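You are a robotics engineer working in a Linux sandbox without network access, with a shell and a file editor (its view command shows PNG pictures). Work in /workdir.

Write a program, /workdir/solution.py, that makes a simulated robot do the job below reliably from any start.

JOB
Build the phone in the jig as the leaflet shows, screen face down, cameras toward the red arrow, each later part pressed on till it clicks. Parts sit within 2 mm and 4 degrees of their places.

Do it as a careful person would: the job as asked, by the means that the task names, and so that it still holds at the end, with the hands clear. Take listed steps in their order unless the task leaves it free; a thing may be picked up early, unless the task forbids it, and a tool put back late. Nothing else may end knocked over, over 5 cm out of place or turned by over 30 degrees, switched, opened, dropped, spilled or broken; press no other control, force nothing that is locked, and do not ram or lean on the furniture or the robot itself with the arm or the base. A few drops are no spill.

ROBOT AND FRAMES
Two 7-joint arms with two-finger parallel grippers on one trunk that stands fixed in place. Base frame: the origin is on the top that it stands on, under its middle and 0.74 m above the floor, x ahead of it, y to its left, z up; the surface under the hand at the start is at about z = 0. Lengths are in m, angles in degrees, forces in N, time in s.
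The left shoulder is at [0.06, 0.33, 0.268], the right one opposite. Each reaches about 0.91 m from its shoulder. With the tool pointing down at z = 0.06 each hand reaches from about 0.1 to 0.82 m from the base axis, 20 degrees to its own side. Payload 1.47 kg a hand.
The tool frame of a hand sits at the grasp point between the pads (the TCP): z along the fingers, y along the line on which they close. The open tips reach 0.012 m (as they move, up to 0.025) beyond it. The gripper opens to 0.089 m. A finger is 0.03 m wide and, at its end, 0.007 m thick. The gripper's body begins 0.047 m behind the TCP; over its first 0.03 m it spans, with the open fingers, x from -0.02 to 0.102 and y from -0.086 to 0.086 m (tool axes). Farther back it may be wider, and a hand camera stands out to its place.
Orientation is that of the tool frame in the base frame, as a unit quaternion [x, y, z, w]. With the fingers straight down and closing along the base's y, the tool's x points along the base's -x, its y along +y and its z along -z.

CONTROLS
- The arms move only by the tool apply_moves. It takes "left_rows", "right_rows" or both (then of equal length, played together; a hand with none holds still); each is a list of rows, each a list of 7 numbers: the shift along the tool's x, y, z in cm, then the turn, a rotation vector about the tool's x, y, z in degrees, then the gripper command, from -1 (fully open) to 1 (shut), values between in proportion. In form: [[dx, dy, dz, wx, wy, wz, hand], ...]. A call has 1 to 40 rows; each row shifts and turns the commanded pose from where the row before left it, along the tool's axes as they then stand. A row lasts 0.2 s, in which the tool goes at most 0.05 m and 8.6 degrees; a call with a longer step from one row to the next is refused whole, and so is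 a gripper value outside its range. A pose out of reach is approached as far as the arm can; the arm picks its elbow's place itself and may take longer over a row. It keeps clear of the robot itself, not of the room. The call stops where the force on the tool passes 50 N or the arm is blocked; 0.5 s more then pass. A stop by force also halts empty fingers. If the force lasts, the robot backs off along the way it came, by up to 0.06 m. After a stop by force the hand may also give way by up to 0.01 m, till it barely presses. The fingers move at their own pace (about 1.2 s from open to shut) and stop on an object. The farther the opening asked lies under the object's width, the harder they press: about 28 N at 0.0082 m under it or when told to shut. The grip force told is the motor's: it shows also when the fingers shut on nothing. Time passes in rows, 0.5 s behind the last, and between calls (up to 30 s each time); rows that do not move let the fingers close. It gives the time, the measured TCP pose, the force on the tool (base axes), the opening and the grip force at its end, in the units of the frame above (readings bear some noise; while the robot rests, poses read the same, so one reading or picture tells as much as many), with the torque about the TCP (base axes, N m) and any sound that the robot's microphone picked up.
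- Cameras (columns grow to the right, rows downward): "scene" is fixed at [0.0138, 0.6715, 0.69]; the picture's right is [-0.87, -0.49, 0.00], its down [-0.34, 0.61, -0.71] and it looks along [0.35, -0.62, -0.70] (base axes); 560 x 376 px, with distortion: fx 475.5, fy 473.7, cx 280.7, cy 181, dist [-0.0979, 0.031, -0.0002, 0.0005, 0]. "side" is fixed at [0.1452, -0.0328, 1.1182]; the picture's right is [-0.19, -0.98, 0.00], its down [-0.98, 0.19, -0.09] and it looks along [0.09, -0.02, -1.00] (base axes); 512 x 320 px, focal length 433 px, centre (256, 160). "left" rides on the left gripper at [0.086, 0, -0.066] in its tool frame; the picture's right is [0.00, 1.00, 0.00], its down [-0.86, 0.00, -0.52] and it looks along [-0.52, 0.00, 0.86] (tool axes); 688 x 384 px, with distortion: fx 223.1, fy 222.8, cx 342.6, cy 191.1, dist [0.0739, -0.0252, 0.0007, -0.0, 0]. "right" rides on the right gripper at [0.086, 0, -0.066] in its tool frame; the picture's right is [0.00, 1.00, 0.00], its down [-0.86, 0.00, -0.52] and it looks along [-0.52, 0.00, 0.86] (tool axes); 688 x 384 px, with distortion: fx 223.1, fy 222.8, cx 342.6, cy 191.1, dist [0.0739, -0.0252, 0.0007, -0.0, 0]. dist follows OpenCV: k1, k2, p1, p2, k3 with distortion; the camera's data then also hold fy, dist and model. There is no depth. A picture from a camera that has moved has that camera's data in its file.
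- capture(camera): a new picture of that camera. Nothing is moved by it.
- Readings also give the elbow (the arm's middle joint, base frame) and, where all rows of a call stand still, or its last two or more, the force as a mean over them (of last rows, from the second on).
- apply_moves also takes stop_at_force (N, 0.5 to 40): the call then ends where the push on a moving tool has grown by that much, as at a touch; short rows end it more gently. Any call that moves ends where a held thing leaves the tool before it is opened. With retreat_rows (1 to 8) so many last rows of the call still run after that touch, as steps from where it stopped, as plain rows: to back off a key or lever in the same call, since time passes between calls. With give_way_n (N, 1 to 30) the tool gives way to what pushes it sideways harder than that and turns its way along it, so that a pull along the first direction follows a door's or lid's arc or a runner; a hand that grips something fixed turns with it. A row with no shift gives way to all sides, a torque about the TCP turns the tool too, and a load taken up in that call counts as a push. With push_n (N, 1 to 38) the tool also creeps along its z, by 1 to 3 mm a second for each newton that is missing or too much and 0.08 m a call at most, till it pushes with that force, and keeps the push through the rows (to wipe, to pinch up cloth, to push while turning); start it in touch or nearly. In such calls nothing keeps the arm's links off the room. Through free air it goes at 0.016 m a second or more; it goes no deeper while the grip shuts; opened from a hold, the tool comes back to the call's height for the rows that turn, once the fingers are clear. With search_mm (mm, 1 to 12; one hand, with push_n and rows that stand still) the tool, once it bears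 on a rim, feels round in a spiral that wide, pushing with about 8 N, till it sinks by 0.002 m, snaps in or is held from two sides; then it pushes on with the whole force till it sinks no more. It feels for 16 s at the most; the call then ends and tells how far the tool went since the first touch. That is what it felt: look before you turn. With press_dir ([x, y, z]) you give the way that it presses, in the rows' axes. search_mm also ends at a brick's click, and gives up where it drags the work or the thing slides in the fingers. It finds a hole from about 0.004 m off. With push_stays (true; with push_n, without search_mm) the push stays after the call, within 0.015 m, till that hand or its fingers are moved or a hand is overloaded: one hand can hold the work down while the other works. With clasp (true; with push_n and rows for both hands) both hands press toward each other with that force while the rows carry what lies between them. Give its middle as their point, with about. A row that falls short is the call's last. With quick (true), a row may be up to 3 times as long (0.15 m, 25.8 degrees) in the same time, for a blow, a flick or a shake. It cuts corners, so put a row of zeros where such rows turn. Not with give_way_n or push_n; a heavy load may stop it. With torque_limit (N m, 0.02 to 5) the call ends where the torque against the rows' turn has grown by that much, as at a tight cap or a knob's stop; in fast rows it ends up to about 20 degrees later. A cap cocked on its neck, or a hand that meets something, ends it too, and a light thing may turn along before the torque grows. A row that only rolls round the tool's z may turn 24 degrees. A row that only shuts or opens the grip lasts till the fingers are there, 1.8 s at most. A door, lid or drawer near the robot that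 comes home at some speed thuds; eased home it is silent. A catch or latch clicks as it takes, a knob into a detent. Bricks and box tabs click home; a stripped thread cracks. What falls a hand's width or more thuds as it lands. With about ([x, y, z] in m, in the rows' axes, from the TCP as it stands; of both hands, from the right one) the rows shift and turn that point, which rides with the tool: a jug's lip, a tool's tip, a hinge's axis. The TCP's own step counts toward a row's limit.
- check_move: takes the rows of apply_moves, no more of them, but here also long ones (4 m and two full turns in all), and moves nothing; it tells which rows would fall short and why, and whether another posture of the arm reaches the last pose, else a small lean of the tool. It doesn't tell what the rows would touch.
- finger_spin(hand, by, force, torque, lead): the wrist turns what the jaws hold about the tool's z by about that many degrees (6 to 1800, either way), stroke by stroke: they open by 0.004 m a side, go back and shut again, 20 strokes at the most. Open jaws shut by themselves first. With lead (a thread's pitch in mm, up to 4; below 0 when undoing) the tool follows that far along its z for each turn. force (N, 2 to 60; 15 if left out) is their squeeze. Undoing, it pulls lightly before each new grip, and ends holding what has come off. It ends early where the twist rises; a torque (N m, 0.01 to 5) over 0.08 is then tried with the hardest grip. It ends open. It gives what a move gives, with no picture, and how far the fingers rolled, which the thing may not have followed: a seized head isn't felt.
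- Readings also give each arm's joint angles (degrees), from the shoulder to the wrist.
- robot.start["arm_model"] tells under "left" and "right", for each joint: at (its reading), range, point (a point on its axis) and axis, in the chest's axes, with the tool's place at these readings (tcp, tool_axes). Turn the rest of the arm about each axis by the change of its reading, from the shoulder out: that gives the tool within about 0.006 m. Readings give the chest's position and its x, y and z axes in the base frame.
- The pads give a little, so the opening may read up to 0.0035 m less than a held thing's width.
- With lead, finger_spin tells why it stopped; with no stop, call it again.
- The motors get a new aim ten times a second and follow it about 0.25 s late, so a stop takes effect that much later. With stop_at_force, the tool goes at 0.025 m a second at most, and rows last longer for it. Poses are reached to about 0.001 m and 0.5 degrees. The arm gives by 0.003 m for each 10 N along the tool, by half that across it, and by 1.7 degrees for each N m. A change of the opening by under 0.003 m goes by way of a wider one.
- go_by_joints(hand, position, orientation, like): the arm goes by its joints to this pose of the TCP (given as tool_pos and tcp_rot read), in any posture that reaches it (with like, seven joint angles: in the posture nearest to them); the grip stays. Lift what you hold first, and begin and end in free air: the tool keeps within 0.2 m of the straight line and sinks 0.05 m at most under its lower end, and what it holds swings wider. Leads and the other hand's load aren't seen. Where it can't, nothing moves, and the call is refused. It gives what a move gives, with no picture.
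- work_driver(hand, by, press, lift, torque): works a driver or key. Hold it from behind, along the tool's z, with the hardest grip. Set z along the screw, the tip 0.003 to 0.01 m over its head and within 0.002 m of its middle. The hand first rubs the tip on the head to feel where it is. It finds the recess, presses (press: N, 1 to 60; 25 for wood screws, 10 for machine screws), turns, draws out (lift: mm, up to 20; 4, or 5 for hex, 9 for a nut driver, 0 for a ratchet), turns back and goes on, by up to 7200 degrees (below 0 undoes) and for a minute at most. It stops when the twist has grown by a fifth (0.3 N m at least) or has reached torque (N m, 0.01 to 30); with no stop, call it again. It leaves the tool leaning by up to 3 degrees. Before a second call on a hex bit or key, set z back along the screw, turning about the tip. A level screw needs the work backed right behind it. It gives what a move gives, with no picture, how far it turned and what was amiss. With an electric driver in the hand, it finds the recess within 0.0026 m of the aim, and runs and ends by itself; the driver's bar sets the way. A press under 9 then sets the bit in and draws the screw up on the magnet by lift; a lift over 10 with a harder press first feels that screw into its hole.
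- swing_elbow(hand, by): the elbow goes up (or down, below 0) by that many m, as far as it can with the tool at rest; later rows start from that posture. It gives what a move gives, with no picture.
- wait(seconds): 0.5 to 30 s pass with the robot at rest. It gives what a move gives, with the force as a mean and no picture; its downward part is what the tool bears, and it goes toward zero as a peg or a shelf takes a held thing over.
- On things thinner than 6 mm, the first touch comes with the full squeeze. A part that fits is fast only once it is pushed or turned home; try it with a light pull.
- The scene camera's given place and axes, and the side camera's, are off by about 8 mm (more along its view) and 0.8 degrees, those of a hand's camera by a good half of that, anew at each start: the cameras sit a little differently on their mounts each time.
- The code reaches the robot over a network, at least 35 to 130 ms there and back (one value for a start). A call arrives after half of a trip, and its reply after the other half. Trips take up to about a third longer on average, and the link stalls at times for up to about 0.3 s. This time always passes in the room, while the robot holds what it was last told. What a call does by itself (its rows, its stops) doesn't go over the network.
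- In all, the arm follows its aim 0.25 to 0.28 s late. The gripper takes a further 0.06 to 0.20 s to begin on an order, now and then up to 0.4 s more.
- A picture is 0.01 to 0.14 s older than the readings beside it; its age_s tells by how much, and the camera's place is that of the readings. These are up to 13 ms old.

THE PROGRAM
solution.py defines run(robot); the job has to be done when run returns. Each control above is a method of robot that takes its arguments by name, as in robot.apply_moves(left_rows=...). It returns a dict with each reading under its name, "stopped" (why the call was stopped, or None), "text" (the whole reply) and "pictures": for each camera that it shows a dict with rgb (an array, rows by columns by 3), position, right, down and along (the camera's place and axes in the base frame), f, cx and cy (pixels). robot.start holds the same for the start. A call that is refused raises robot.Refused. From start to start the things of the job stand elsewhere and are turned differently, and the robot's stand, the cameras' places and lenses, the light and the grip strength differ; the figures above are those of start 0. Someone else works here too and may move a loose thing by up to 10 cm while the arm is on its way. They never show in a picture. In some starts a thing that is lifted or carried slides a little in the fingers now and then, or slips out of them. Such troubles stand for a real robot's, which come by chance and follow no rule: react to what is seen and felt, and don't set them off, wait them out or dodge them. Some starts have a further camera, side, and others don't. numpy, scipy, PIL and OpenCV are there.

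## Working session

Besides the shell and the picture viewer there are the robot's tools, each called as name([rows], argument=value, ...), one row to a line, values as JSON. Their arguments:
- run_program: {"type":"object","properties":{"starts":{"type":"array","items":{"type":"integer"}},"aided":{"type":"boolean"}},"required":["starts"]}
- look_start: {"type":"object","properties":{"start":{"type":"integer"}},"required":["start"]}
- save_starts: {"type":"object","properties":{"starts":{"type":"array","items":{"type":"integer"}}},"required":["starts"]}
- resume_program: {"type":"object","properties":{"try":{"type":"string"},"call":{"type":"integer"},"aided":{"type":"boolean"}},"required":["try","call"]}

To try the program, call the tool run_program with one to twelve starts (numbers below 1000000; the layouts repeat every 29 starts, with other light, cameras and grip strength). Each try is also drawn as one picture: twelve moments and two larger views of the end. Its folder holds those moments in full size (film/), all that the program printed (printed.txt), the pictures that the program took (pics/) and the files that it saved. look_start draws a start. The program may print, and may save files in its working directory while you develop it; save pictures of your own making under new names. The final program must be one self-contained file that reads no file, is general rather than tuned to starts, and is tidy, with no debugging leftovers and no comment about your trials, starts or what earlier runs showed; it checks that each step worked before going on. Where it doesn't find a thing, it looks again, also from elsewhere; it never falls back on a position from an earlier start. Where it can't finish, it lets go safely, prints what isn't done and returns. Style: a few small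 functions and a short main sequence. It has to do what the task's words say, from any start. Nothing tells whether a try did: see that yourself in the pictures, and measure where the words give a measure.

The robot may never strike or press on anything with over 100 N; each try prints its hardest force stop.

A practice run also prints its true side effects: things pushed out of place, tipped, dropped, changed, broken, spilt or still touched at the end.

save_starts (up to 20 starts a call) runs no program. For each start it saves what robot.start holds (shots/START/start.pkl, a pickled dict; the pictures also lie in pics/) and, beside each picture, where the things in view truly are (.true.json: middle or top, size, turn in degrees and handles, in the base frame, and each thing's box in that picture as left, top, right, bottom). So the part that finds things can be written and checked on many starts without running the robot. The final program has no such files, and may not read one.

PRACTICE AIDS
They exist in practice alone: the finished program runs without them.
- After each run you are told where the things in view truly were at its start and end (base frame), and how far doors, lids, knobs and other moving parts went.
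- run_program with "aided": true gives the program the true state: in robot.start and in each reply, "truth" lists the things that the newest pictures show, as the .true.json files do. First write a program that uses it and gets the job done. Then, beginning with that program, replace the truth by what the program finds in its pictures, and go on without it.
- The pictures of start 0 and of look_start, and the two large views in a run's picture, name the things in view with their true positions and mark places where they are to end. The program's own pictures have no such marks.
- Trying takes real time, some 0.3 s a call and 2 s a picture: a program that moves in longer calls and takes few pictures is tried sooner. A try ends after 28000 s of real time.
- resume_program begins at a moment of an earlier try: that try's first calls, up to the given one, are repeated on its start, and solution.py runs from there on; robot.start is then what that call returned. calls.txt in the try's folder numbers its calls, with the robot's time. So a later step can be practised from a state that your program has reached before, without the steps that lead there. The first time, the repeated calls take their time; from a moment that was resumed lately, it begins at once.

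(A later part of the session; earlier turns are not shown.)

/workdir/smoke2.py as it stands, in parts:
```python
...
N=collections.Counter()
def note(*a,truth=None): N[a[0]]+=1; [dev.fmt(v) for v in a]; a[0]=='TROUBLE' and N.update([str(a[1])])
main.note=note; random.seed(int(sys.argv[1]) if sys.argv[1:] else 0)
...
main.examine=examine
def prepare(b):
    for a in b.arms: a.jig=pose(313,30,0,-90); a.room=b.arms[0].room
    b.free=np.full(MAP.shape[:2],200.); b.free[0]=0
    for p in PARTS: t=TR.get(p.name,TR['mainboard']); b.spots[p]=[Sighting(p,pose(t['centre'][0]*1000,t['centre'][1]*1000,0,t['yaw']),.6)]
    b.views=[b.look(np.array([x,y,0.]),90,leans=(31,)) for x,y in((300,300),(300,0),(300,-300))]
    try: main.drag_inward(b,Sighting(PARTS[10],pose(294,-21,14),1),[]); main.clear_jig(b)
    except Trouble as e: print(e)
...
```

```bash
cd /workdir && export OMP_NUM_THREADS=1 OPENBLAS_NUM_THREADS=1; sed -i 's/^def note(\*a,truth=None): /def note(*a,truth=None): a[0]=="plan" and print(*[dev.fmt(v) for v in a]); /' smoke2.py; timeout 25 python smoke2.py 2 2>&1 | head -8; grep -n 'def handle' -A32 src/f_hands.py | sed -n '11,24p'
```

```text
plan touch screen right 26.70 lean 45 0 15 headings 151.11 -45.00 False 0 crowd 1.58
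plan touch screen right 24.92 lean 18 0 0 headings -104.23 90.00 False 0 crowd 0
plan touch screen left 30.20 lean 30 0 15 headings 80.75 45.00 False 0 crowd 0
plan touch screen right 28.01 lean 30 0 0 headings 2.97 135.00 False 0 crowd 0
plan touch screen right 32.82 lean 18 0 0 headings 146.36 135.00 False 1 crowd 9.68
plan touch screen right 30.40 lean 18 0 0 headings -15.47 -0.00 False 0 crowd 0
plan touch screen right 29.81 lean 18 0 0 headings 167.24 -135.00 False 0 crowd 0
{'straightened': 15, 'press': 1, 'dragged': 1, 'examined': 11, 'plan': 7, 'before grip': 4, 'gripped': 3, 'set down': 3, 'TROUBLE': 4, 'the hand did not get to the part': 2, 'edges': 2, 'the part is no longer there': 1, 'no grip was found for the touch screen': 1}
392-    arm, hold, end, seated = move
393-    failed.append(found.T @ hold.tool)
394-    bench.vacated.append(found)
395-    grasp = take(bench.use(arm), found, hold)
396-    arrived, snaps = carry(bench, arm, part, hold, grasp, end), bench.snaps()
397-    if arrived and not seated:
398-        return set_down(bench, arm, part, grasp, end)
399-    if not arrived or not insert(bench, arm, part, hold, grasp, end):
400-        put_back(bench, arm, found, hold, grasp)
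401-        return fasten(bench, arm)
402-    if part is SCREEN:
403-        return arm if lies_in_place(arm, part, end, 2.5) else None
404-    if bench.snaps() == snaps:
405-        press(bench, arm, part)
```

```bash
cd /workdir && export OMP_NUM_THREADS=1 OPENBLAS_NUM_THREADS=1; sed -i 's/a\[0\]=="plan" and print(\*\[dev.fmt(v) for v in a\]); //; s/^def prepare(b):/def prepare(b):\n    b.arms[0].room=Room(520)/' smoke2.py; timeout 70 python smoke2.py 2 2>&1 | tail -8
```

```text
{'straightened': 63, 'press': 6, 'dragged': 1, 'examined': 51, 'plan': 30, 'before grip': 27, 'gripped': 25, 'in hand': 15, 'touch': 14, 'in place': 1, 'push': 20, 'chassis': 1, 'TROUBLE': 11, 'the grip missed': 6, 'to press': 5, 'pressed': 6, 'the hand did not get to the part': 3, 'edges': 2, 'the part is no longer there': 2, 'set down': 4, 'near': 7, 'hover': 1}
```

run_program(starts=[91,92,95,97,98,100,102,104,107,108,114,115], aided=true)

```text
start 91: the program ran to its end; ended at 1448 s after 962 calls; force stops 0; side effects: none; picture: runs/034_start91/film.png
truly, at the start (base frame, m): touch screen middle [0.206, -0.256, 0.014], turned -90.0 degrees; phone chassis middle [0.296, -0.255, 0.015], turned -90.0 degrees; headphone socket middle [0.294, 0.204, 0.016], turned -88.0 degrees; earpiece middle [0.332, 0.091, 0.008], turned -142.0 degrees; port board middle [0.354, 0.09, 0.015], turned -88.0 degrees; loudspeaker middle [0.371, 0.279, 0.002], turned 161.0 degrees; vibration motor middle [0.105, 0.2, 0.002], turned -49.0 degrees; mainboard middle [0.207, -0.373, 0.015], turned -90.0 degrees; wide camera middle [0.155, 0.248, 0.002], turned 169.0 degrees; zoom camera middle [0.195, 0.026, 0.002], turned -150.0 degrees; chip shield middle [0.41, 0.092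, 0.015], turned -88.0 degrees; card reader middle [0.462, 0.21, 0.015], turned -88.0 degrees; pouch battery middle [0.297, -0.372, 0.016], turned -90.0 degrees; board cover middle [0.304, -0.478, 0.004], turned -56.0 degrees; speaker cover middle [0.181, -0.131, 0.003], turned 23.0 degrees; back shell middle [0.473, -0.387, 0.009], turned -42.0 degrees
truly, at the end (base frame, m): touch screen middle [0.313, -0.07, 0.015], turned -90.0 degrees; phone chassis middle [0.313, -0.07, 0.018], turned -90.0 degrees; port board middle [0.313, -0.118, 0.02], turned -88.0 degrees; mainboard middle [0.313, -0.04, 0.02], turned -90.0 degrees; wide camera middle [0.328, -0.033, 0.023], turned -86.0 degrees; chip shield middle [0.312, -0.04, 0.022], turned 90.0 degrees; pouch battery middle [0.313, -0.082, 0.021], turned -90.0 degrees; board cover middle [0.313, -0.034, 0.022], turned -90.0 degrees; speaker cover middle [0.313, -0.117, 0.021], turned 90.0 degrees; back shell middle [0.313, -0.07, 0.022], turned -90.0 degrees; camera bezel middle [0.328, -0.04, 0.029], turned 90.0 degrees; battery cover middle [0.313, 0.63, 0.029], turned -90.0 degrees; cracked display middle [0.283, 0.82, 0.014], turned -90.0 degrees; scrap tray middle [0.418, 0.845, 0.012], turned -90.0 degrees
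962 calls, cpu 132 time 1447.7

start 92: the program ran to its end; ended at 3221 s after 2213 calls; force stops 0; side effects: none; picture: runs/034_start92/film.png
truly, at the start (base frame, m): touch screen middle [0.263, -0.092, 0.014], turned -99.0 degrees; phone chassis middle [0.352, -0.106, 0.015], turned -99.0 degrees; headphone socket middle [0.271, 0.35, 0.016], turned -88.0 degrees; earpiece middle [0.232, 0.123, 0.002], turned 160.0 degrees; port board middle [0.332, 0.237, 0.015], turned -88.0 degrees; loudspeaker middle [0.357, 0.441, 0.002], turned -33.0 degrees; vibration motor middle [0.25, 0.157, 0.002], turned -153.0 degrees; mainboard middle [0.245, -0.208, 0.015], turned -99.0 degrees; wide camera middle [0.454, 0.341, 0.008], turned -65.0 degrees; zoom camera middle [0.418, 0.172, 0.002], turned -118.0 degrees; chip shield middle [0.388, 0.239, 0.015], turned -88.0 degrees; card reader middle [0.439, 0.357, 0.015], turned -88.0 degrees; pouch battery middle [0.334, -0.222, 0.016], turned -99.0 degrees; board cover middle [0.277, -0.32, 0.004], turned 11.0 degrees; speaker cover middle [0.415, 0.082, 0.003], turned -140.0 degrees; back shell middle [0.469, -0.202, 0.011], turned 165.0 degrees
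truly, at the end (base frame, m): touch screen middle [0.313, 0.08, 0.015], turned -90.0 degrees; phone chassis middle [0.313, 0.08, 0.018], turned -88.0 degrees; port board middle [0.314, 0.031, 0.02], turned -88.0 degrees; mainboard middle [0.312, 0.109, 0.02], turned -90.0 degrees; wide camera middle [0.327, 0.117, 0.023], turned 91.0 degrees; zoom camera middle [0.327, 0.101, 0.023], turned -90.0 degrees; chip shield middle [0.31, 0.109, 0.022], turned 92.0 degrees; card reader middle [0.295, 0.109, 0.022], turned 93.0 degrees; pouch battery middle [0.313, 0.067, 0.021], turned -89.0 degrees; board cover middle [0.312, 0.116, 0.022], turned -89.0 degrees; speaker cover middle [0.314, 0.032, 0.021], turned -88.0 degrees; back shell middle [0.395, -0.363, 0.006], turned -89.0 degrees; camera bezel middle [0.442, 0.299, 0.015], turned -88.0 degrees; battery cover middle [0.313, 0.78, 0.029], turned -90.0 degrees
Stopped: the time is up. Not built in: back shell, camera bezel
2213 calls, cpu 193 time 3220.9

start 95: the program ran to its end; ended at 2833 s after 2214 calls; force stops 0; side effects: none; picture: runs/034_start95/film.png
truly, at the start (base frame, m): touch screen middle [0.147, -0.078, 0.014], turned -103.0 degrees; phone chassis middle [0.235, -0.098, 0.015], turned -103.0 degrees; headphone socket middle [0.207, 0.353, 0.016], turned -97.0 degrees; earpiece middle [0.419, 0.445, 0.002], turned -179.0 degrees; selfie camera middle [0.33, 0.443, 0.002], turned -175.0 degrees; port board middle [0.248, 0.231, 0.015], turned -97.0 degrees; loudspeaker middle [0.29, 0.412, 0.002], turned 169.0 degrees; vibration motor middle [0.304, 0.12, 0.002], turned -118.0 degrees; mainboard middle [0.121, -0.193, 0.015], turned -103.0 degrees; wide camera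 middle [0.256, 0.155, 0.008], turned 86.0 degrees; chip shield middle [0.304, 0.224, 0.015], turned -97.0 degrees; card reader middle [0.374, 0.332, 0.015], turned -97.0 degrees; pouch battery middle [0.209, -0.212, 0.016], turned -103.0 degrees; board cover middle [0.324, -0.326, 0.004], turned 127.0 degrees; speaker cover middle [0.039, 0.176, 0.003], turned -63.0 degrees; back shell middle [0.354, -0.037, 0.01], turned 59.0 degrees
truly, at the end (base frame, m): touch screen middle [0.213, 0.08, 0.015], turned -90.0 degrees; phone chassis middle [0.213, 0.08, 0.018], turned -90.0 degrees; mainboard middle [0.213, 0.11, 0.02], turned -90.0 degrees; wide camera middle [0.228, 0.117, 0.023], turned 89.0 degrees; zoom camera middle [0.228, 0.101, 0.023], turned -91.0 degrees; pouch battery middle [0.213, 0.068, 0.021], turned -90.0 degrees; board cover middle [0.213, 0.116, 0.022], turned -90.0 degrees; back shell middle [0.213, 0.08, 0.022], turned -90.0 degrees; camera bezel middle [0.366, 0.274, 0.015], turned -97.0 degrees; battery cover middle [0.213, 0.78, 0.029], turned -90.0 degrees; leaflet middle [0.538, 0.78, 0.133], turned -90.0 degrees; cracked display middle [0.183, 0.97, 0.014], turned -90.0 degrees; scrap tray middle [0.318, 0.995, 0.012], turned -90.0 degrees
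Stopped: a latch came open as the back shell went in. Not built in: camera bezel
2214 calls, cpu 149 time 2833.0

start 97: the program ran to its end; ended at 3732 s after 2304 calls; force stops 1, the hardest at 50 N; side effects: none; picture: runs/034_start97/film.png
truly, at the start (base frame, m): touch screen middle [0.244, -0.151, 0.014], turned -89.0 degrees; phone chassis middle [0.334, -0.15, 0.015], turned -89.0 degrees; headphone socket middle [0.28, 0.305, 0.016], turned -86.0 degrees; earpiece middle [0.21, 0.067, 0.002], turned 160.0 degrees; selfie camera middle [0.211, 0.134, 0.002], turned 101.0 degrees; port board middle [0.345, 0.194, 0.015], turned -86.0 degrees; loudspeaker middle [0.402, 0.289, 0.008], turned -14.0 degrees; vibration motor middle [0.392, -0.021, 0.002], turned -125.0 degrees; mainboard middle [0.245, -0.268, 0.015], turned -89.0 degrees; wide camera middle [0.173, 0.196, 0.002], turned -115.0 degrees; zoom camera middle [0.489, 0.188, 0.008], turned 81.0 degrees; chip shield middle [0.401, 0.198, 0.015], turned -86.0 degrees; card reader middle [0.448, 0.318, 0.015], turned -86.0 degrees; pouch battery middle [0.335, -0.267, 0.016], turned -89.0 degrees; board cover middle [0.517, -0.259, 0.004], turned 169.0 degrees; speaker cover middle [0.278, 0.399, 0.005], turned -30.0 degrees
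truly, at the end (base frame, m): touch screen middle [0.313, 0.03, 0.015], turned -90.0 degrees; phone chassis middle [0.313, 0.03, 0.018], turned -90.0 degrees; port board middle [0.313, -0.018, 0.02], turned -90.0 degrees; loudspeaker middle [0.33, -0.018, 0.02], turned -90.0 degrees; mainboard middle [0.313, 0.06, 0.02], turned -90.0 degrees; wide camera middle [0.328, 0.067, 0.023], turned -91.0 degrees; zoom camera middle [0.328, 0.051, 0.023], turned 0.0 degrees; chip shield middle [0.312, 0.06, 0.022], turned -91.0 degrees; card reader middle [0.297, 0.06, 0.022], turned 90.0 degrees; pouch battery middle [0.313, 0.018, 0.021], turned -90.0 degrees; board cover middle [0.313, 0.066, 0.022], turned -90.0 degrees; speaker cover middle [0.313, -0.017, 0.021], turned -90.0 degrees; back shell middle [0.313, 0.03, 0.022], turned -90.0 degrees; camera bezel middle [0.452, 0.261, 0.015], turned -86.0 degrees
Stopped: the time is up. Not built in: back shell, camera bezel
2304 calls, cpu 552 time 3732.1

start 98: the program ran to its end; ended at 1272 s after 844 calls; force stops 0; side effects: none; picture: runs/034_start98/film.png
truly, at the start (base frame, m): touch screen middle [0.278, -0.164, 0.014], turned -90.0 degrees; phone chassis middle [0.368, -0.164, 0.015], turned -90.0 degrees; headphone socket middle [0.279, 0.266, 0.016], turned -92.0 degrees; earpiece middle [0.204, 0.228, 0.002], turned -50.0 degrees; selfie camera middle [0.168, 0.142, 0.002], turned 108.0 degrees; port board middle [0.331, 0.148, 0.015], turned -92.0 degrees; loudspeaker middle [0.492, 0.06, 0.002], turned -139.0 degrees; mainboard middle [0.278, -0.281, 0.015], turned -90.0 degrees; wide camera middle [0.449, 0.237, 0.008], turned -34.0 degrees; zoom camera middle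 [0.207, 0.099, 0.002], turned -28.0 degrees; chip shield middle [0.386, 0.146, 0.015], turned -92.0 degrees; card reader middle [0.447, 0.259, 0.015], turned -92.0 degrees; pouch battery middle [0.368, -0.281, 0.016], turned -90.0 degrees; board cover middle [0.205, -0.368, 0.004], turned 81.0 degrees; speaker cover middle [0.422, -0.034, 0.003], turned 7.0 degrees; back shell middle [0.489, -0.162, 0.012], turned 82.0 degrees
truly, at the end (base frame, m): touch screen middle [0.313, 0.03, 0.015], turned -90.0 degrees; phone chassis middle [0.313, 0.03, 0.018], turned -90.0 degrees; port board middle [0.313, -0.019, 0.02], turned -90.0 degrees; loudspeaker middle [0.33, -0.018, 0.02], turned 92.0 degrees; mainboard middle [0.313, 0.059, 0.02], turned -90.0 degrees; wide camera middle [0.328, 0.067, 0.023], turned -177.0 degrees; chip shield middle [0.311, 0.059, 0.022], turned -91.0 degrees; card reader middle [0.296, 0.059, 0.022], turned 90.0 degrees; pouch battery middle [0.313, 0.017, 0.021], turned -90.0 degrees; board cover middle [0.313, 0.066, 0.022], turned -90.0 degrees; speaker cover middle [0.313, -0.018, 0.021], turned 90.0 degrees; back shell middle [0.313, 0.03, 0.022], turned -90.0 degrees; camera bezel middle [0.328, 0.06, 0.029], turned 90.0 degrees; battery cover middle [0.313, 0.73, 0.029], turned -90.0 degrees; cracked display middle [0.283, 0.92, 0.014], turned -90.0 degrees; scrap tray middle [0.418, 0.945, 0.012], turned -90.0 degrees
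844 calls, cpu 148 time 1272.2

start 100: the program ran to its end; ended at 1855 s after 1216 calls; force stops 0; side effects: none; picture: runs/034_start100/film.png
truly, at the start (base frame, m): touch screen middle [0.269, -0.166, 0.014], turned -83.0 degrees; phone chassis middle [0.358, -0.155, 0.015], turned -83.0 degrees; headphone socket middle [0.286, 0.309, 0.016], turned -89.0 degrees; earpiece middle [0.216, -0.02, 0.002], turned 91.0 degrees; port board middle [0.344, 0.195, 0.015], turned -89.0 degrees; loudspeaker middle [0.379, -0.023, 0.002], turned -110.0 degrees; mainboard middle [0.283, -0.282, 0.015], turned -83.0 degrees; wide camera middle [0.125, 0.233, 0.002], turned 162.0 degrees; zoom camera middle [0.316, 0.14, 0.002], turned -94.0 degrees; chip shield middle [0.4, 0.196, 0.015], turned -89.0 degrees; card reader middle [0.454, 0.313, 0.015], turned -89.0 degrees; pouch battery middle [0.372, -0.271, 0.016], turned -83.0 degrees; board cover middle [0.607, -0.27, 0.004], turned -177.0 degrees; speaker cover middle [0.25, 0.067, 0.006], turned -46.0 degrees; back shell middle [0.437, 0.098, 0.006], turned -21.0 degrees; camera bezel middle [0.455, 0.255, 0.015], turned -89.0 degrees
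truly, at the end (base frame, m): touch screen middle [0.313, 0.03, 0.015], turned -90.0 degrees; phone chassis middle [0.313, 0.03, 0.018], turned -90.0 degrees; mainboard middle [0.313, 0.06, 0.02], turned -90.0 degrees; chip shield middle [0.311, 0.06, 0.022], turned -90.0 degrees; pouch battery middle [0.313, 0.018, 0.021], turned -90.0 degrees; speaker cover middle [0.313, -0.017, 0.021], turned -90.0 degrees; back shell middle [0.313, 0.03, 0.022], turned -90.0 degrees; camera bezel middle [0.328, 0.06, 0.029], turned -90.0 degrees; scrap tray middle [0.418, 0.945, 0.012], turned -90.0 degrees
1216 calls, cpu 193 time 1854.7

start 102: the program ran to its end; ended at 1296 s after 855 calls; force stops 0; side effects: none; picture: runs/034_start102/film.png
truly, at the start (base frame, m): touch screen middle [0.209, -0.187, 0.014], turned -90.0 degrees; phone chassis middle [0.299, -0.187, 0.015], turned -90.0 degrees; headphone socket middle [0.273, 0.315, 0.016], turned -90.0 degrees; earpiece middle [0.459, 0.317, 0.008], turned -109.0 degrees; selfie camera middle [0.382, 0.138, 0.002], turned -114.0 degrees; port board middle [0.329, 0.199, 0.015], turned -90.0 degrees; loudspeaker middle [0.135, 0.252, 0.002], turned -79.0 degrees; vibration motor middle [0.312, -0.051, 0.008], turned -35.0 degrees; mainboard middle [0.209, -0.304, 0.015], turned -90.0 degrees; wide camera middle [0.213, 0.4, 0.002], turned 15.0 degrees; zoom camera middle [0.171, 0.088, 0.002], turned -141.0 degrees; chip shield middle [0.385, 0.199, 0.015], turned -90.0 degrees; card reader middle [0.441, 0.315, 0.015], turned -90.0 degrees; pouch battery middle [0.299, -0.303, 0.016], turned -90.0 degrees; board cover middle [0.195, -0.059, 0.004], turned -120.0 degrees; speaker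 cover middle [0.591, 0.291, 0.003], turned 10.0 degrees
truly, at the end (base frame, m): touch screen middle [0.313, 0.03, 0.015], turned -90.0 degrees; phone chassis middle [0.313, 0.03, 0.018], turned -90.0 degrees; mainboard middle [0.313, 0.06, 0.02], turned -90.0 degrees; wide camera middle [0.328, 0.067, 0.023], turned -91.0 degrees; pouch battery middle [0.313, 0.018, 0.021], turned -90.0 degrees; board cover middle [0.313, 0.066, 0.022], turned -90.0 degrees; back shell middle [0.313, 0.03, 0.022], turned -90.0 degrees; camera bezel middle [0.328, 0.06, 0.029], turned 90.0 degrees; battery cover middle [0.313, 0.73, 0.029], turned -90.0 degrees; cracked display middle [0.283, 0.92, 0.014], turned -90.0 degrees
855 calls, cpu 130 time 1296.1

start 104: the program ran to its end; ended at 1555 s after 1064 calls; force stops 0; side effects: none; picture: runs/034_start104/film.png
truly, at the start (base frame, m): touch screen middle [0.247, -0.079, 0.014], turned -89.0 degrees; phone chassis middle [0.337, -0.078, 0.015], turned -89.0 degrees; headphone socket middle [0.185, 0.414, 0.016], turned -88.0 degrees; earpiece middle [0.377, 0.325, 0.008], turned 43.0 degrees; selfie camera middle [0.398, 0.08, 0.002], turned 150.0 degrees; port board middle [0.245, 0.3, 0.015], turned -88.0 degrees; loudspeaker middle [0.191, 0.456, 0.002], turned 167.0 degrees; vibration motor middle [0.294, 0.212, 0.008], turned -102.0 degrees; mainboard middle [0.25, -0.196, 0.015], turned -89.0 degrees; wide camera middle [0.254, 0.417, 0.008], turned 20.0 degrees; zoom camera middle [0.251, 0.386, 0.008], turned -98.0 degrees; chip shield middle [0.301, 0.303, 0.015], turned -88.0 degrees; card reader middle [0.352, 0.421, 0.015], turned -88.0 degrees; pouch battery middle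 [0.34, -0.194, 0.016], turned -89.0 degrees; board cover middle [0.14, -0.106, 0.004], turned 69.0 degrees; speaker cover middle [0.131, 0.125, 0.003], turned 104.0 degrees
truly, at the end (base frame, m): touch screen middle [0.263, 0.13, 0.015], turned -90.0 degrees; phone chassis middle [0.263, 0.13, 0.018], turned -90.0 degrees; port board middle [0.263, 0.082, 0.02], turned -90.0 degrees; loudspeaker middle [0.28, 0.082, 0.02], turned 90.0 degrees; mainboard middle [0.263, 0.16, 0.02], turned -90.0 degrees; wide camera middle [0.278, 0.167, 0.023], turned -87.0 degrees; chip shield middle [0.261, 0.16, 0.022], turned 90.0 degrees; card reader middle [0.246, 0.16, 0.022], turned -89.0 degrees; pouch battery middle [0.263, 0.118, 0.021], turned -90.0 degrees; board cover middle [0.263, 0.166, 0.022], turned -90.0 degrees; back shell middle [0.263, 0.13, 0.022], turned -90.0 degrees; camera bezel middle [0.278, 0.16, 0.029], turned 90.0 degrees; battery cover middle [0.263, 0.83, 0.029], turned -90.0 degrees; leaflet middle [0.588, 0.83, 0.133], turned -90.0 degrees
1064 calls, cpu 140 time 1554.7

start 107: the program ran to its end; ended at 1228 s after 841 calls; force stops 0; side effects: none; picture: runs/034_start107/film.png
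truly, at the start (base frame, m): touch screen middle [0.185, -0.167, 0.014], turned -79.0 degrees; phone chassis middle [0.273, -0.15, 0.015], turned -79.0 degrees; headphone socket middle [0.232, 0.348, 0.016], turned -86.0 degrees; earpiece middle [0.368, 0.083, 0.002], turned -49.0 degrees; selfie camera middle [0.594, 0.333, 0.002], turned 1.0 degrees; port board middle [0.296, 0.237, 0.015], turned -86.0 degrees; loudspeaker middle [0.197, 0.235, 0.002], turned -85.0 degrees; vibration motor middle [0.35, 0.275, 0.008], turned -1.0 degrees; mainboard middle [0.208, -0.282, 0.015], turned -79.0 degrees; wide camera middle [0.186, 0.086, 0.002], turned -48.0 degrees; zoom camera middle [0.43, 0.09, 0.002], turned -112.0 degrees; chip shield middle [0.352, 0.241, 0.015], turned -86.0 degrees; card reader middle [0.399, 0.361, 0.015], turned -86.0 degrees; pouch battery middle [0.296, -0.264, 0.016], turned -79.0 degrees; board cover middle [0.414, -0.272, 0.007], turned -171.0 degrees; speaker cover middle [0.382, 0.026, 0.003], turned 151.0 degrees
truly, at the end (base frame, m): touch screen middle [0.263, 0.08, 0.015], turned -90.0 degrees; phone chassis middle [0.263, 0.08, 0.018], turned -90.0 degrees; port board middle [0.263, 0.031, 0.02], turned -90.0 degrees; loudspeaker middle [0.28, 0.032, 0.02], turned -90.0 degrees; mainboard middle [0.263, 0.109, 0.02], turned -90.0 degrees; chip shield middle [0.262, 0.109, 0.022], turned 90.0 degrees; card reader middle [0.247, 0.109, 0.022], turned 90.0 degrees; pouch battery middle [0.263, 0.067, 0.021], turned -90.0 degrees; board cover middle [0.263, 0.116, 0.022], turned -90.0 degrees; speaker cover middle [0.263, 0.032, 0.021], turned -90.0 degrees; back shell middle [0.263, 0.08, 0.022], turned -90.0 degrees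; camera bezel middle [0.278, 0.109, 0.029], turned -90.0 degrees; battery cover middle [0.263, 0.78, 0.029], turned -90.0 degrees; leaflet middle [0.588, 0.78, 0.133], turned -90.0 degrees
841 calls, cpu 127 time 1228.4

start 108: the program ran to its end; ended at 1525 s after 1114 calls; force stops 0; side effects: none; picture: runs/034_start108/film.png
truly, at the start (base frame, m): touch screen middle [0.211, -0.218, 0.014], turned -90.0 degrees; phone chassis middle [0.301, -0.217, 0.015], turned -90.0 degrees; headphone socket middle [0.247, 0.25, 0.016], turned -92.0 degrees; earpiece middle [0.269, 0.162, 0.008], turned 126.0 degrees; selfie camera middle [0.418, 0.152, 0.008], turned 96.0 degrees; port board middle [0.299, 0.132, 0.015], turned -92.0 degrees; loudspeaker middle [0.265, 0.318, 0.002], turned 99.0 degrees; mainboard middle [0.212, -0.335, 0.015], turned -90.0 degrees; wide camera middle [0.151, 0.206, 0.002], turned -138.0 degrees; zoom camera middle [0.451, 0.049, 0.002], turned -20.0 degrees; chip shield middle [0.355, 0.13, 0.015], turned -92.0 degrees; card reader middle [0.415, 0.244, 0.015], turned -92.0 degrees; pouch battery middle [0.302, -0.334, 0.016], turned -90.0 degrees; board cover middle [0.409, -0.293, 0.01], turned 152.0 degrees; speaker cover middle [0.354, 0.022, 0.003], turned 14.0 degrees; back shell middle [0.405, -0.089, 0.009], turned -85.0 degrees
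truly, at the end (base frame, m): touch screen middle [0.263, -0.02, 0.015], turned -90.0 degrees; phone chassis middle [0.263, -0.02, 0.018], turned -90.0 degrees; headphone socket middle [0.28, 0.034, 0.021], turned -90.0 degrees; earpiece middle [0.263, 0.033, 0.02], turned -91.0 degrees; selfie camera middle [0.247, 0.033, 0.02], turned -89.0 degrees; port board middle [0.263, -0.068, 0.02], turned -90.0 degrees; loudspeaker middle [0.281, -0.068, 0.02], turned 90.0 degrees; vibration motor middle [0.246, -0.068, 0.02], turned 162.0 degrees; mainboard middle [0.263, 0.01, 0.02], turned -90.0 degrees; wide camera middle [0.278, 0.018, 0.023], turned 0.0 degrees; zoom camera middle [0.278, 0.002, 0.023], turned -90.0 degrees; chip shield middle [0.262, 0.01, 0.022], turned 89.0 degrees; card reader middle [0.247, 0.01, 0.022], turned 90.0 degrees; pouch battery middle [0.263, -0.032, 0.021], turned -90.0 degrees; board cover middle [0.263, 0.016, 0.022], turned -90.0 degrees; speaker cover middle [0.263, -0.067, 0.021], turned -90.0 degrees
Stopped: a latch came open as the back shell went in. Not built in: camera bezel
1114 calls, cpu 120 time 1525.1

start 114: the program ran to its end; ended at 1485 s after 1037 calls; force stops 0; side effects: none; picture: runs/034_start114/film.png
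truly, at the start (base frame, m): touch screen middle [0.19, -0.207, 0.014], turned -93.0 degrees; phone chassis middle [0.28, -0.211, 0.015], turned -93.0 degrees; headphone socket middle [0.278, 0.3, 0.016], turned -90.0 degrees; earpiece middle [0.493, 0.275, 0.008], turned 151.0 degrees; selfie camera middle [0.384, 0.219, 0.008], turned 145.0 degrees; port board middle [0.333, 0.184, 0.015], turned -90.0 degrees; loudspeaker middle [0.175, 0.121, 0.002], turned 3.0 degrees; vibration motor middle [0.298, -0.042, 0.008], turned 12.0 degrees; mainboard middle [0.184, -0.324, 0.015], turned -93.0 degrees; wide camera middle [0.494, 0.373, 0.002], turned -174.0 degrees; zoom camera middle [0.174, 0.337, 0.002], turned -58.0 degrees; chip shield middle [0.389, 0.183, 0.015], turned -90.0 degrees; card reader middle [0.446, 0.299, 0.015], turned -90.0 degrees; pouch battery middle [0.274, -0.328, 0.016], turned -93.0 degrees; board cover middle [0.348, -0.353, 0.01], turned -41.0 degrees; speaker cover middle [0.51, 0.295, 0.006], turned 84.0 degrees
truly, at the end (base frame, m): touch screen middle [0.313, 0.03, 0.015], turned -90.0 degrees; phone chassis middle [0.313, 0.03, 0.018], turned -90.0 degrees; mainboard middle [0.313, 0.06, 0.02], turned -90.0 degrees; wide camera middle [0.328, 0.067, 0.023], turned -1.0 degrees; chip shield middle [0.311, 0.06, 0.022], turned 90.0 degrees; pouch battery middle [0.313, 0.018, 0.021], turned -90.0 degrees; board cover middle [0.313, 0.066, 0.022], turned -90.0 degrees; speaker cover middle [0.313, -0.018, 0.021], turned -90.0 degrees; back shell middle [0.313, 0.03, 0.022], turned -90.0 degrees; camera bezel middle [0.328, 0.06, 0.029], turned 90.0 degrees; battery cover middle [0.313, 0.73, 0.029], turned -90.0 degrees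; cracked display middle [0.283, 0.92, 0.014], turned -90.0 degrees; scrap tray middle [0.418, 0.945, 0.012], turned -90.0 degrees
1037 calls, cpu 148 time 1485.1

start 115: the program ran to its end; ended at 1955 s after 1379 calls; force stops 0; side effects: none; picture: runs/034_start115/film.png
truly, at the start (base frame, m): touch screen middle [0.177, -0.214, 0.014], turned -86.0 degrees; phone chassis middle [0.267, -0.207, 0.015], turned -86.0 degrees; headphone socket middle [0.288, 0.34, 0.016], turned -86.0 degrees; selfie camera middle [0.498, 0.317, 0.008], turned -69.0 degrees; port board middle [0.352, 0.228, 0.015], turned -86.0 degrees; loudspeaker middle [0.399, 0.096, 0.002], turned -177.0 degrees; vibration motor middle [0.363, 0.324, 0.008], turned -147.0 degrees; mainboard middle [0.185, -0.33, 0.015], turned -86.0 degrees; wide camera middle [0.294, -0.022, 0.016], turned -66.0 degrees; zoom camera middle [0.425, 0.168, 0.002], turned 69.0 degrees; chip shield middle [0.408, 0.232, 0.015], turned -86.0 degrees; card reader middle [0.456, 0.351, 0.015], turned -86.0 degrees; pouch battery middle [0.275, -0.324, 0.016], turned -86.0 degrees; board cover middle [0.553, -0.318, 0.004], turned 163.0 degrees; speaker cover middle [0.186, 0.309, 0.003], turned -153.0 degrees; back shell middle [0.404, -0.017, 0.009], turned -58.0 degrees
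truly, at the end (base frame, m): touch screen middle [0.313, 0.03, 0.015], turned -90.0 degrees; phone chassis middle [0.313, 0.03, 0.018], turned -90.0 degrees; port board middle [0.313, -0.019, 0.02], turned -88.0 degrees; mainboard middle [0.313, 0.059, 0.02], turned -90.0 degrees; wide camera middle [0.328, 0.067, 0.023], turned -90.0 degrees; chip shield middle [0.311, 0.059, 0.022], turned 92.0 degrees; card reader middle [0.296, 0.06, 0.022], turned 91.0 degrees; pouch battery middle [0.313, 0.017, 0.021], turned -90.0 degrees; board cover middle [0.313, 0.066, 0.022], turned -90.0 degrees; speaker cover middle [0.313, -0.018, 0.021], turned 90.0 degrees; back shell middle [0.313, 0.03, 0.022], turned -90.0 degrees; camera bezel middle [0.328, 0.059, 0.029], turned 90.0 degrees; battery cover middle [0.313, 0.73, 0.029], turned -90.0 degrees; cracked display middle [0.283, 0.92, 0.014], turned -90.0 degrees; scrap tray middle [0.418, 0.945, 0.012], turned -90.0 degrees
1379 calls, cpu 190 time 1955.4
```

```bash
cd /workdir && ls && ls runs | tail -14 && wc -l src/*.py
```

```text
__pycache__
build.py
cal12.pkl
cal13.pkl
cal15.pkl
cfg.json
checks.pkl
dev.py
dev_list.py
dev_list2.py
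devlib.py
dimfit.py
dims.py
e1.py
e2.py
e3.py
e4.py
ed.py
explib.py
j0.pkl
jigs.pkl
lg.sh
main.py
mdl_dev.py
mk.py
o0.txt
o1.txt
off.py
p1.py
part.sh
pics
pics.py
r22_0.pkl
r22_1.pkl
r23_0.pkl
r23_1.pkl
rec.py
runs
s22.py
s23.py
s23b.py
sheet.py
shots
show.py
smoke.py
smoke2.py
solution.py
src
src_bak_025
src_bak_027
src_bak_029
src_bak_032
src_bak_033
start0
study.py
t1.py
t10.py
t11.py
t12.py
t13.py
t14.py
t15.py
t16.py
t17.py
t18.py
t19.py
t2.py
t20.py
t21.py
t22.py
t23.py
t24.py
t25.py
t26.py
t27.py
t3.py
t30.py
t31.py
t32.py
t33.py
t34.py
t35.py
t36.py
t37.py
t38.py
t4.py
t40.py
t41.py
t42.py
t43.py
t44.py
t45.py
t46.py
t47.py
t48.py
t49.py
t5.py
t50.py
t51.py
t52.py
t53.py
t54.py
t55.py
t56.py
t57.py
t58.py
t59.py
t6.py
t60.py
t61.py
t62.py
t63.py
t64.py
t65.py
t7.py
t8.py
t9.py
tail.txt
truths.pkl
v
vis.py
wrapper.py
x1.py
x2.py
x3.py
x4.py
x5.py
x6.py
xl.py
033_start84
033_start86
034_start100
034_start102
034_start104
034_start107
034_start108
034_start114
034_start115
034_start91
034_start92
034_start95
034_start97
034_start98
   84 src/a_geometry.py
  251 src/b_view.py
  128 src/c_parts.py
  199 src/c_search.py
  232 src/d_arm.py
  283 src/e_bench.py
  521 src/f_hands.py
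 1698 total
```

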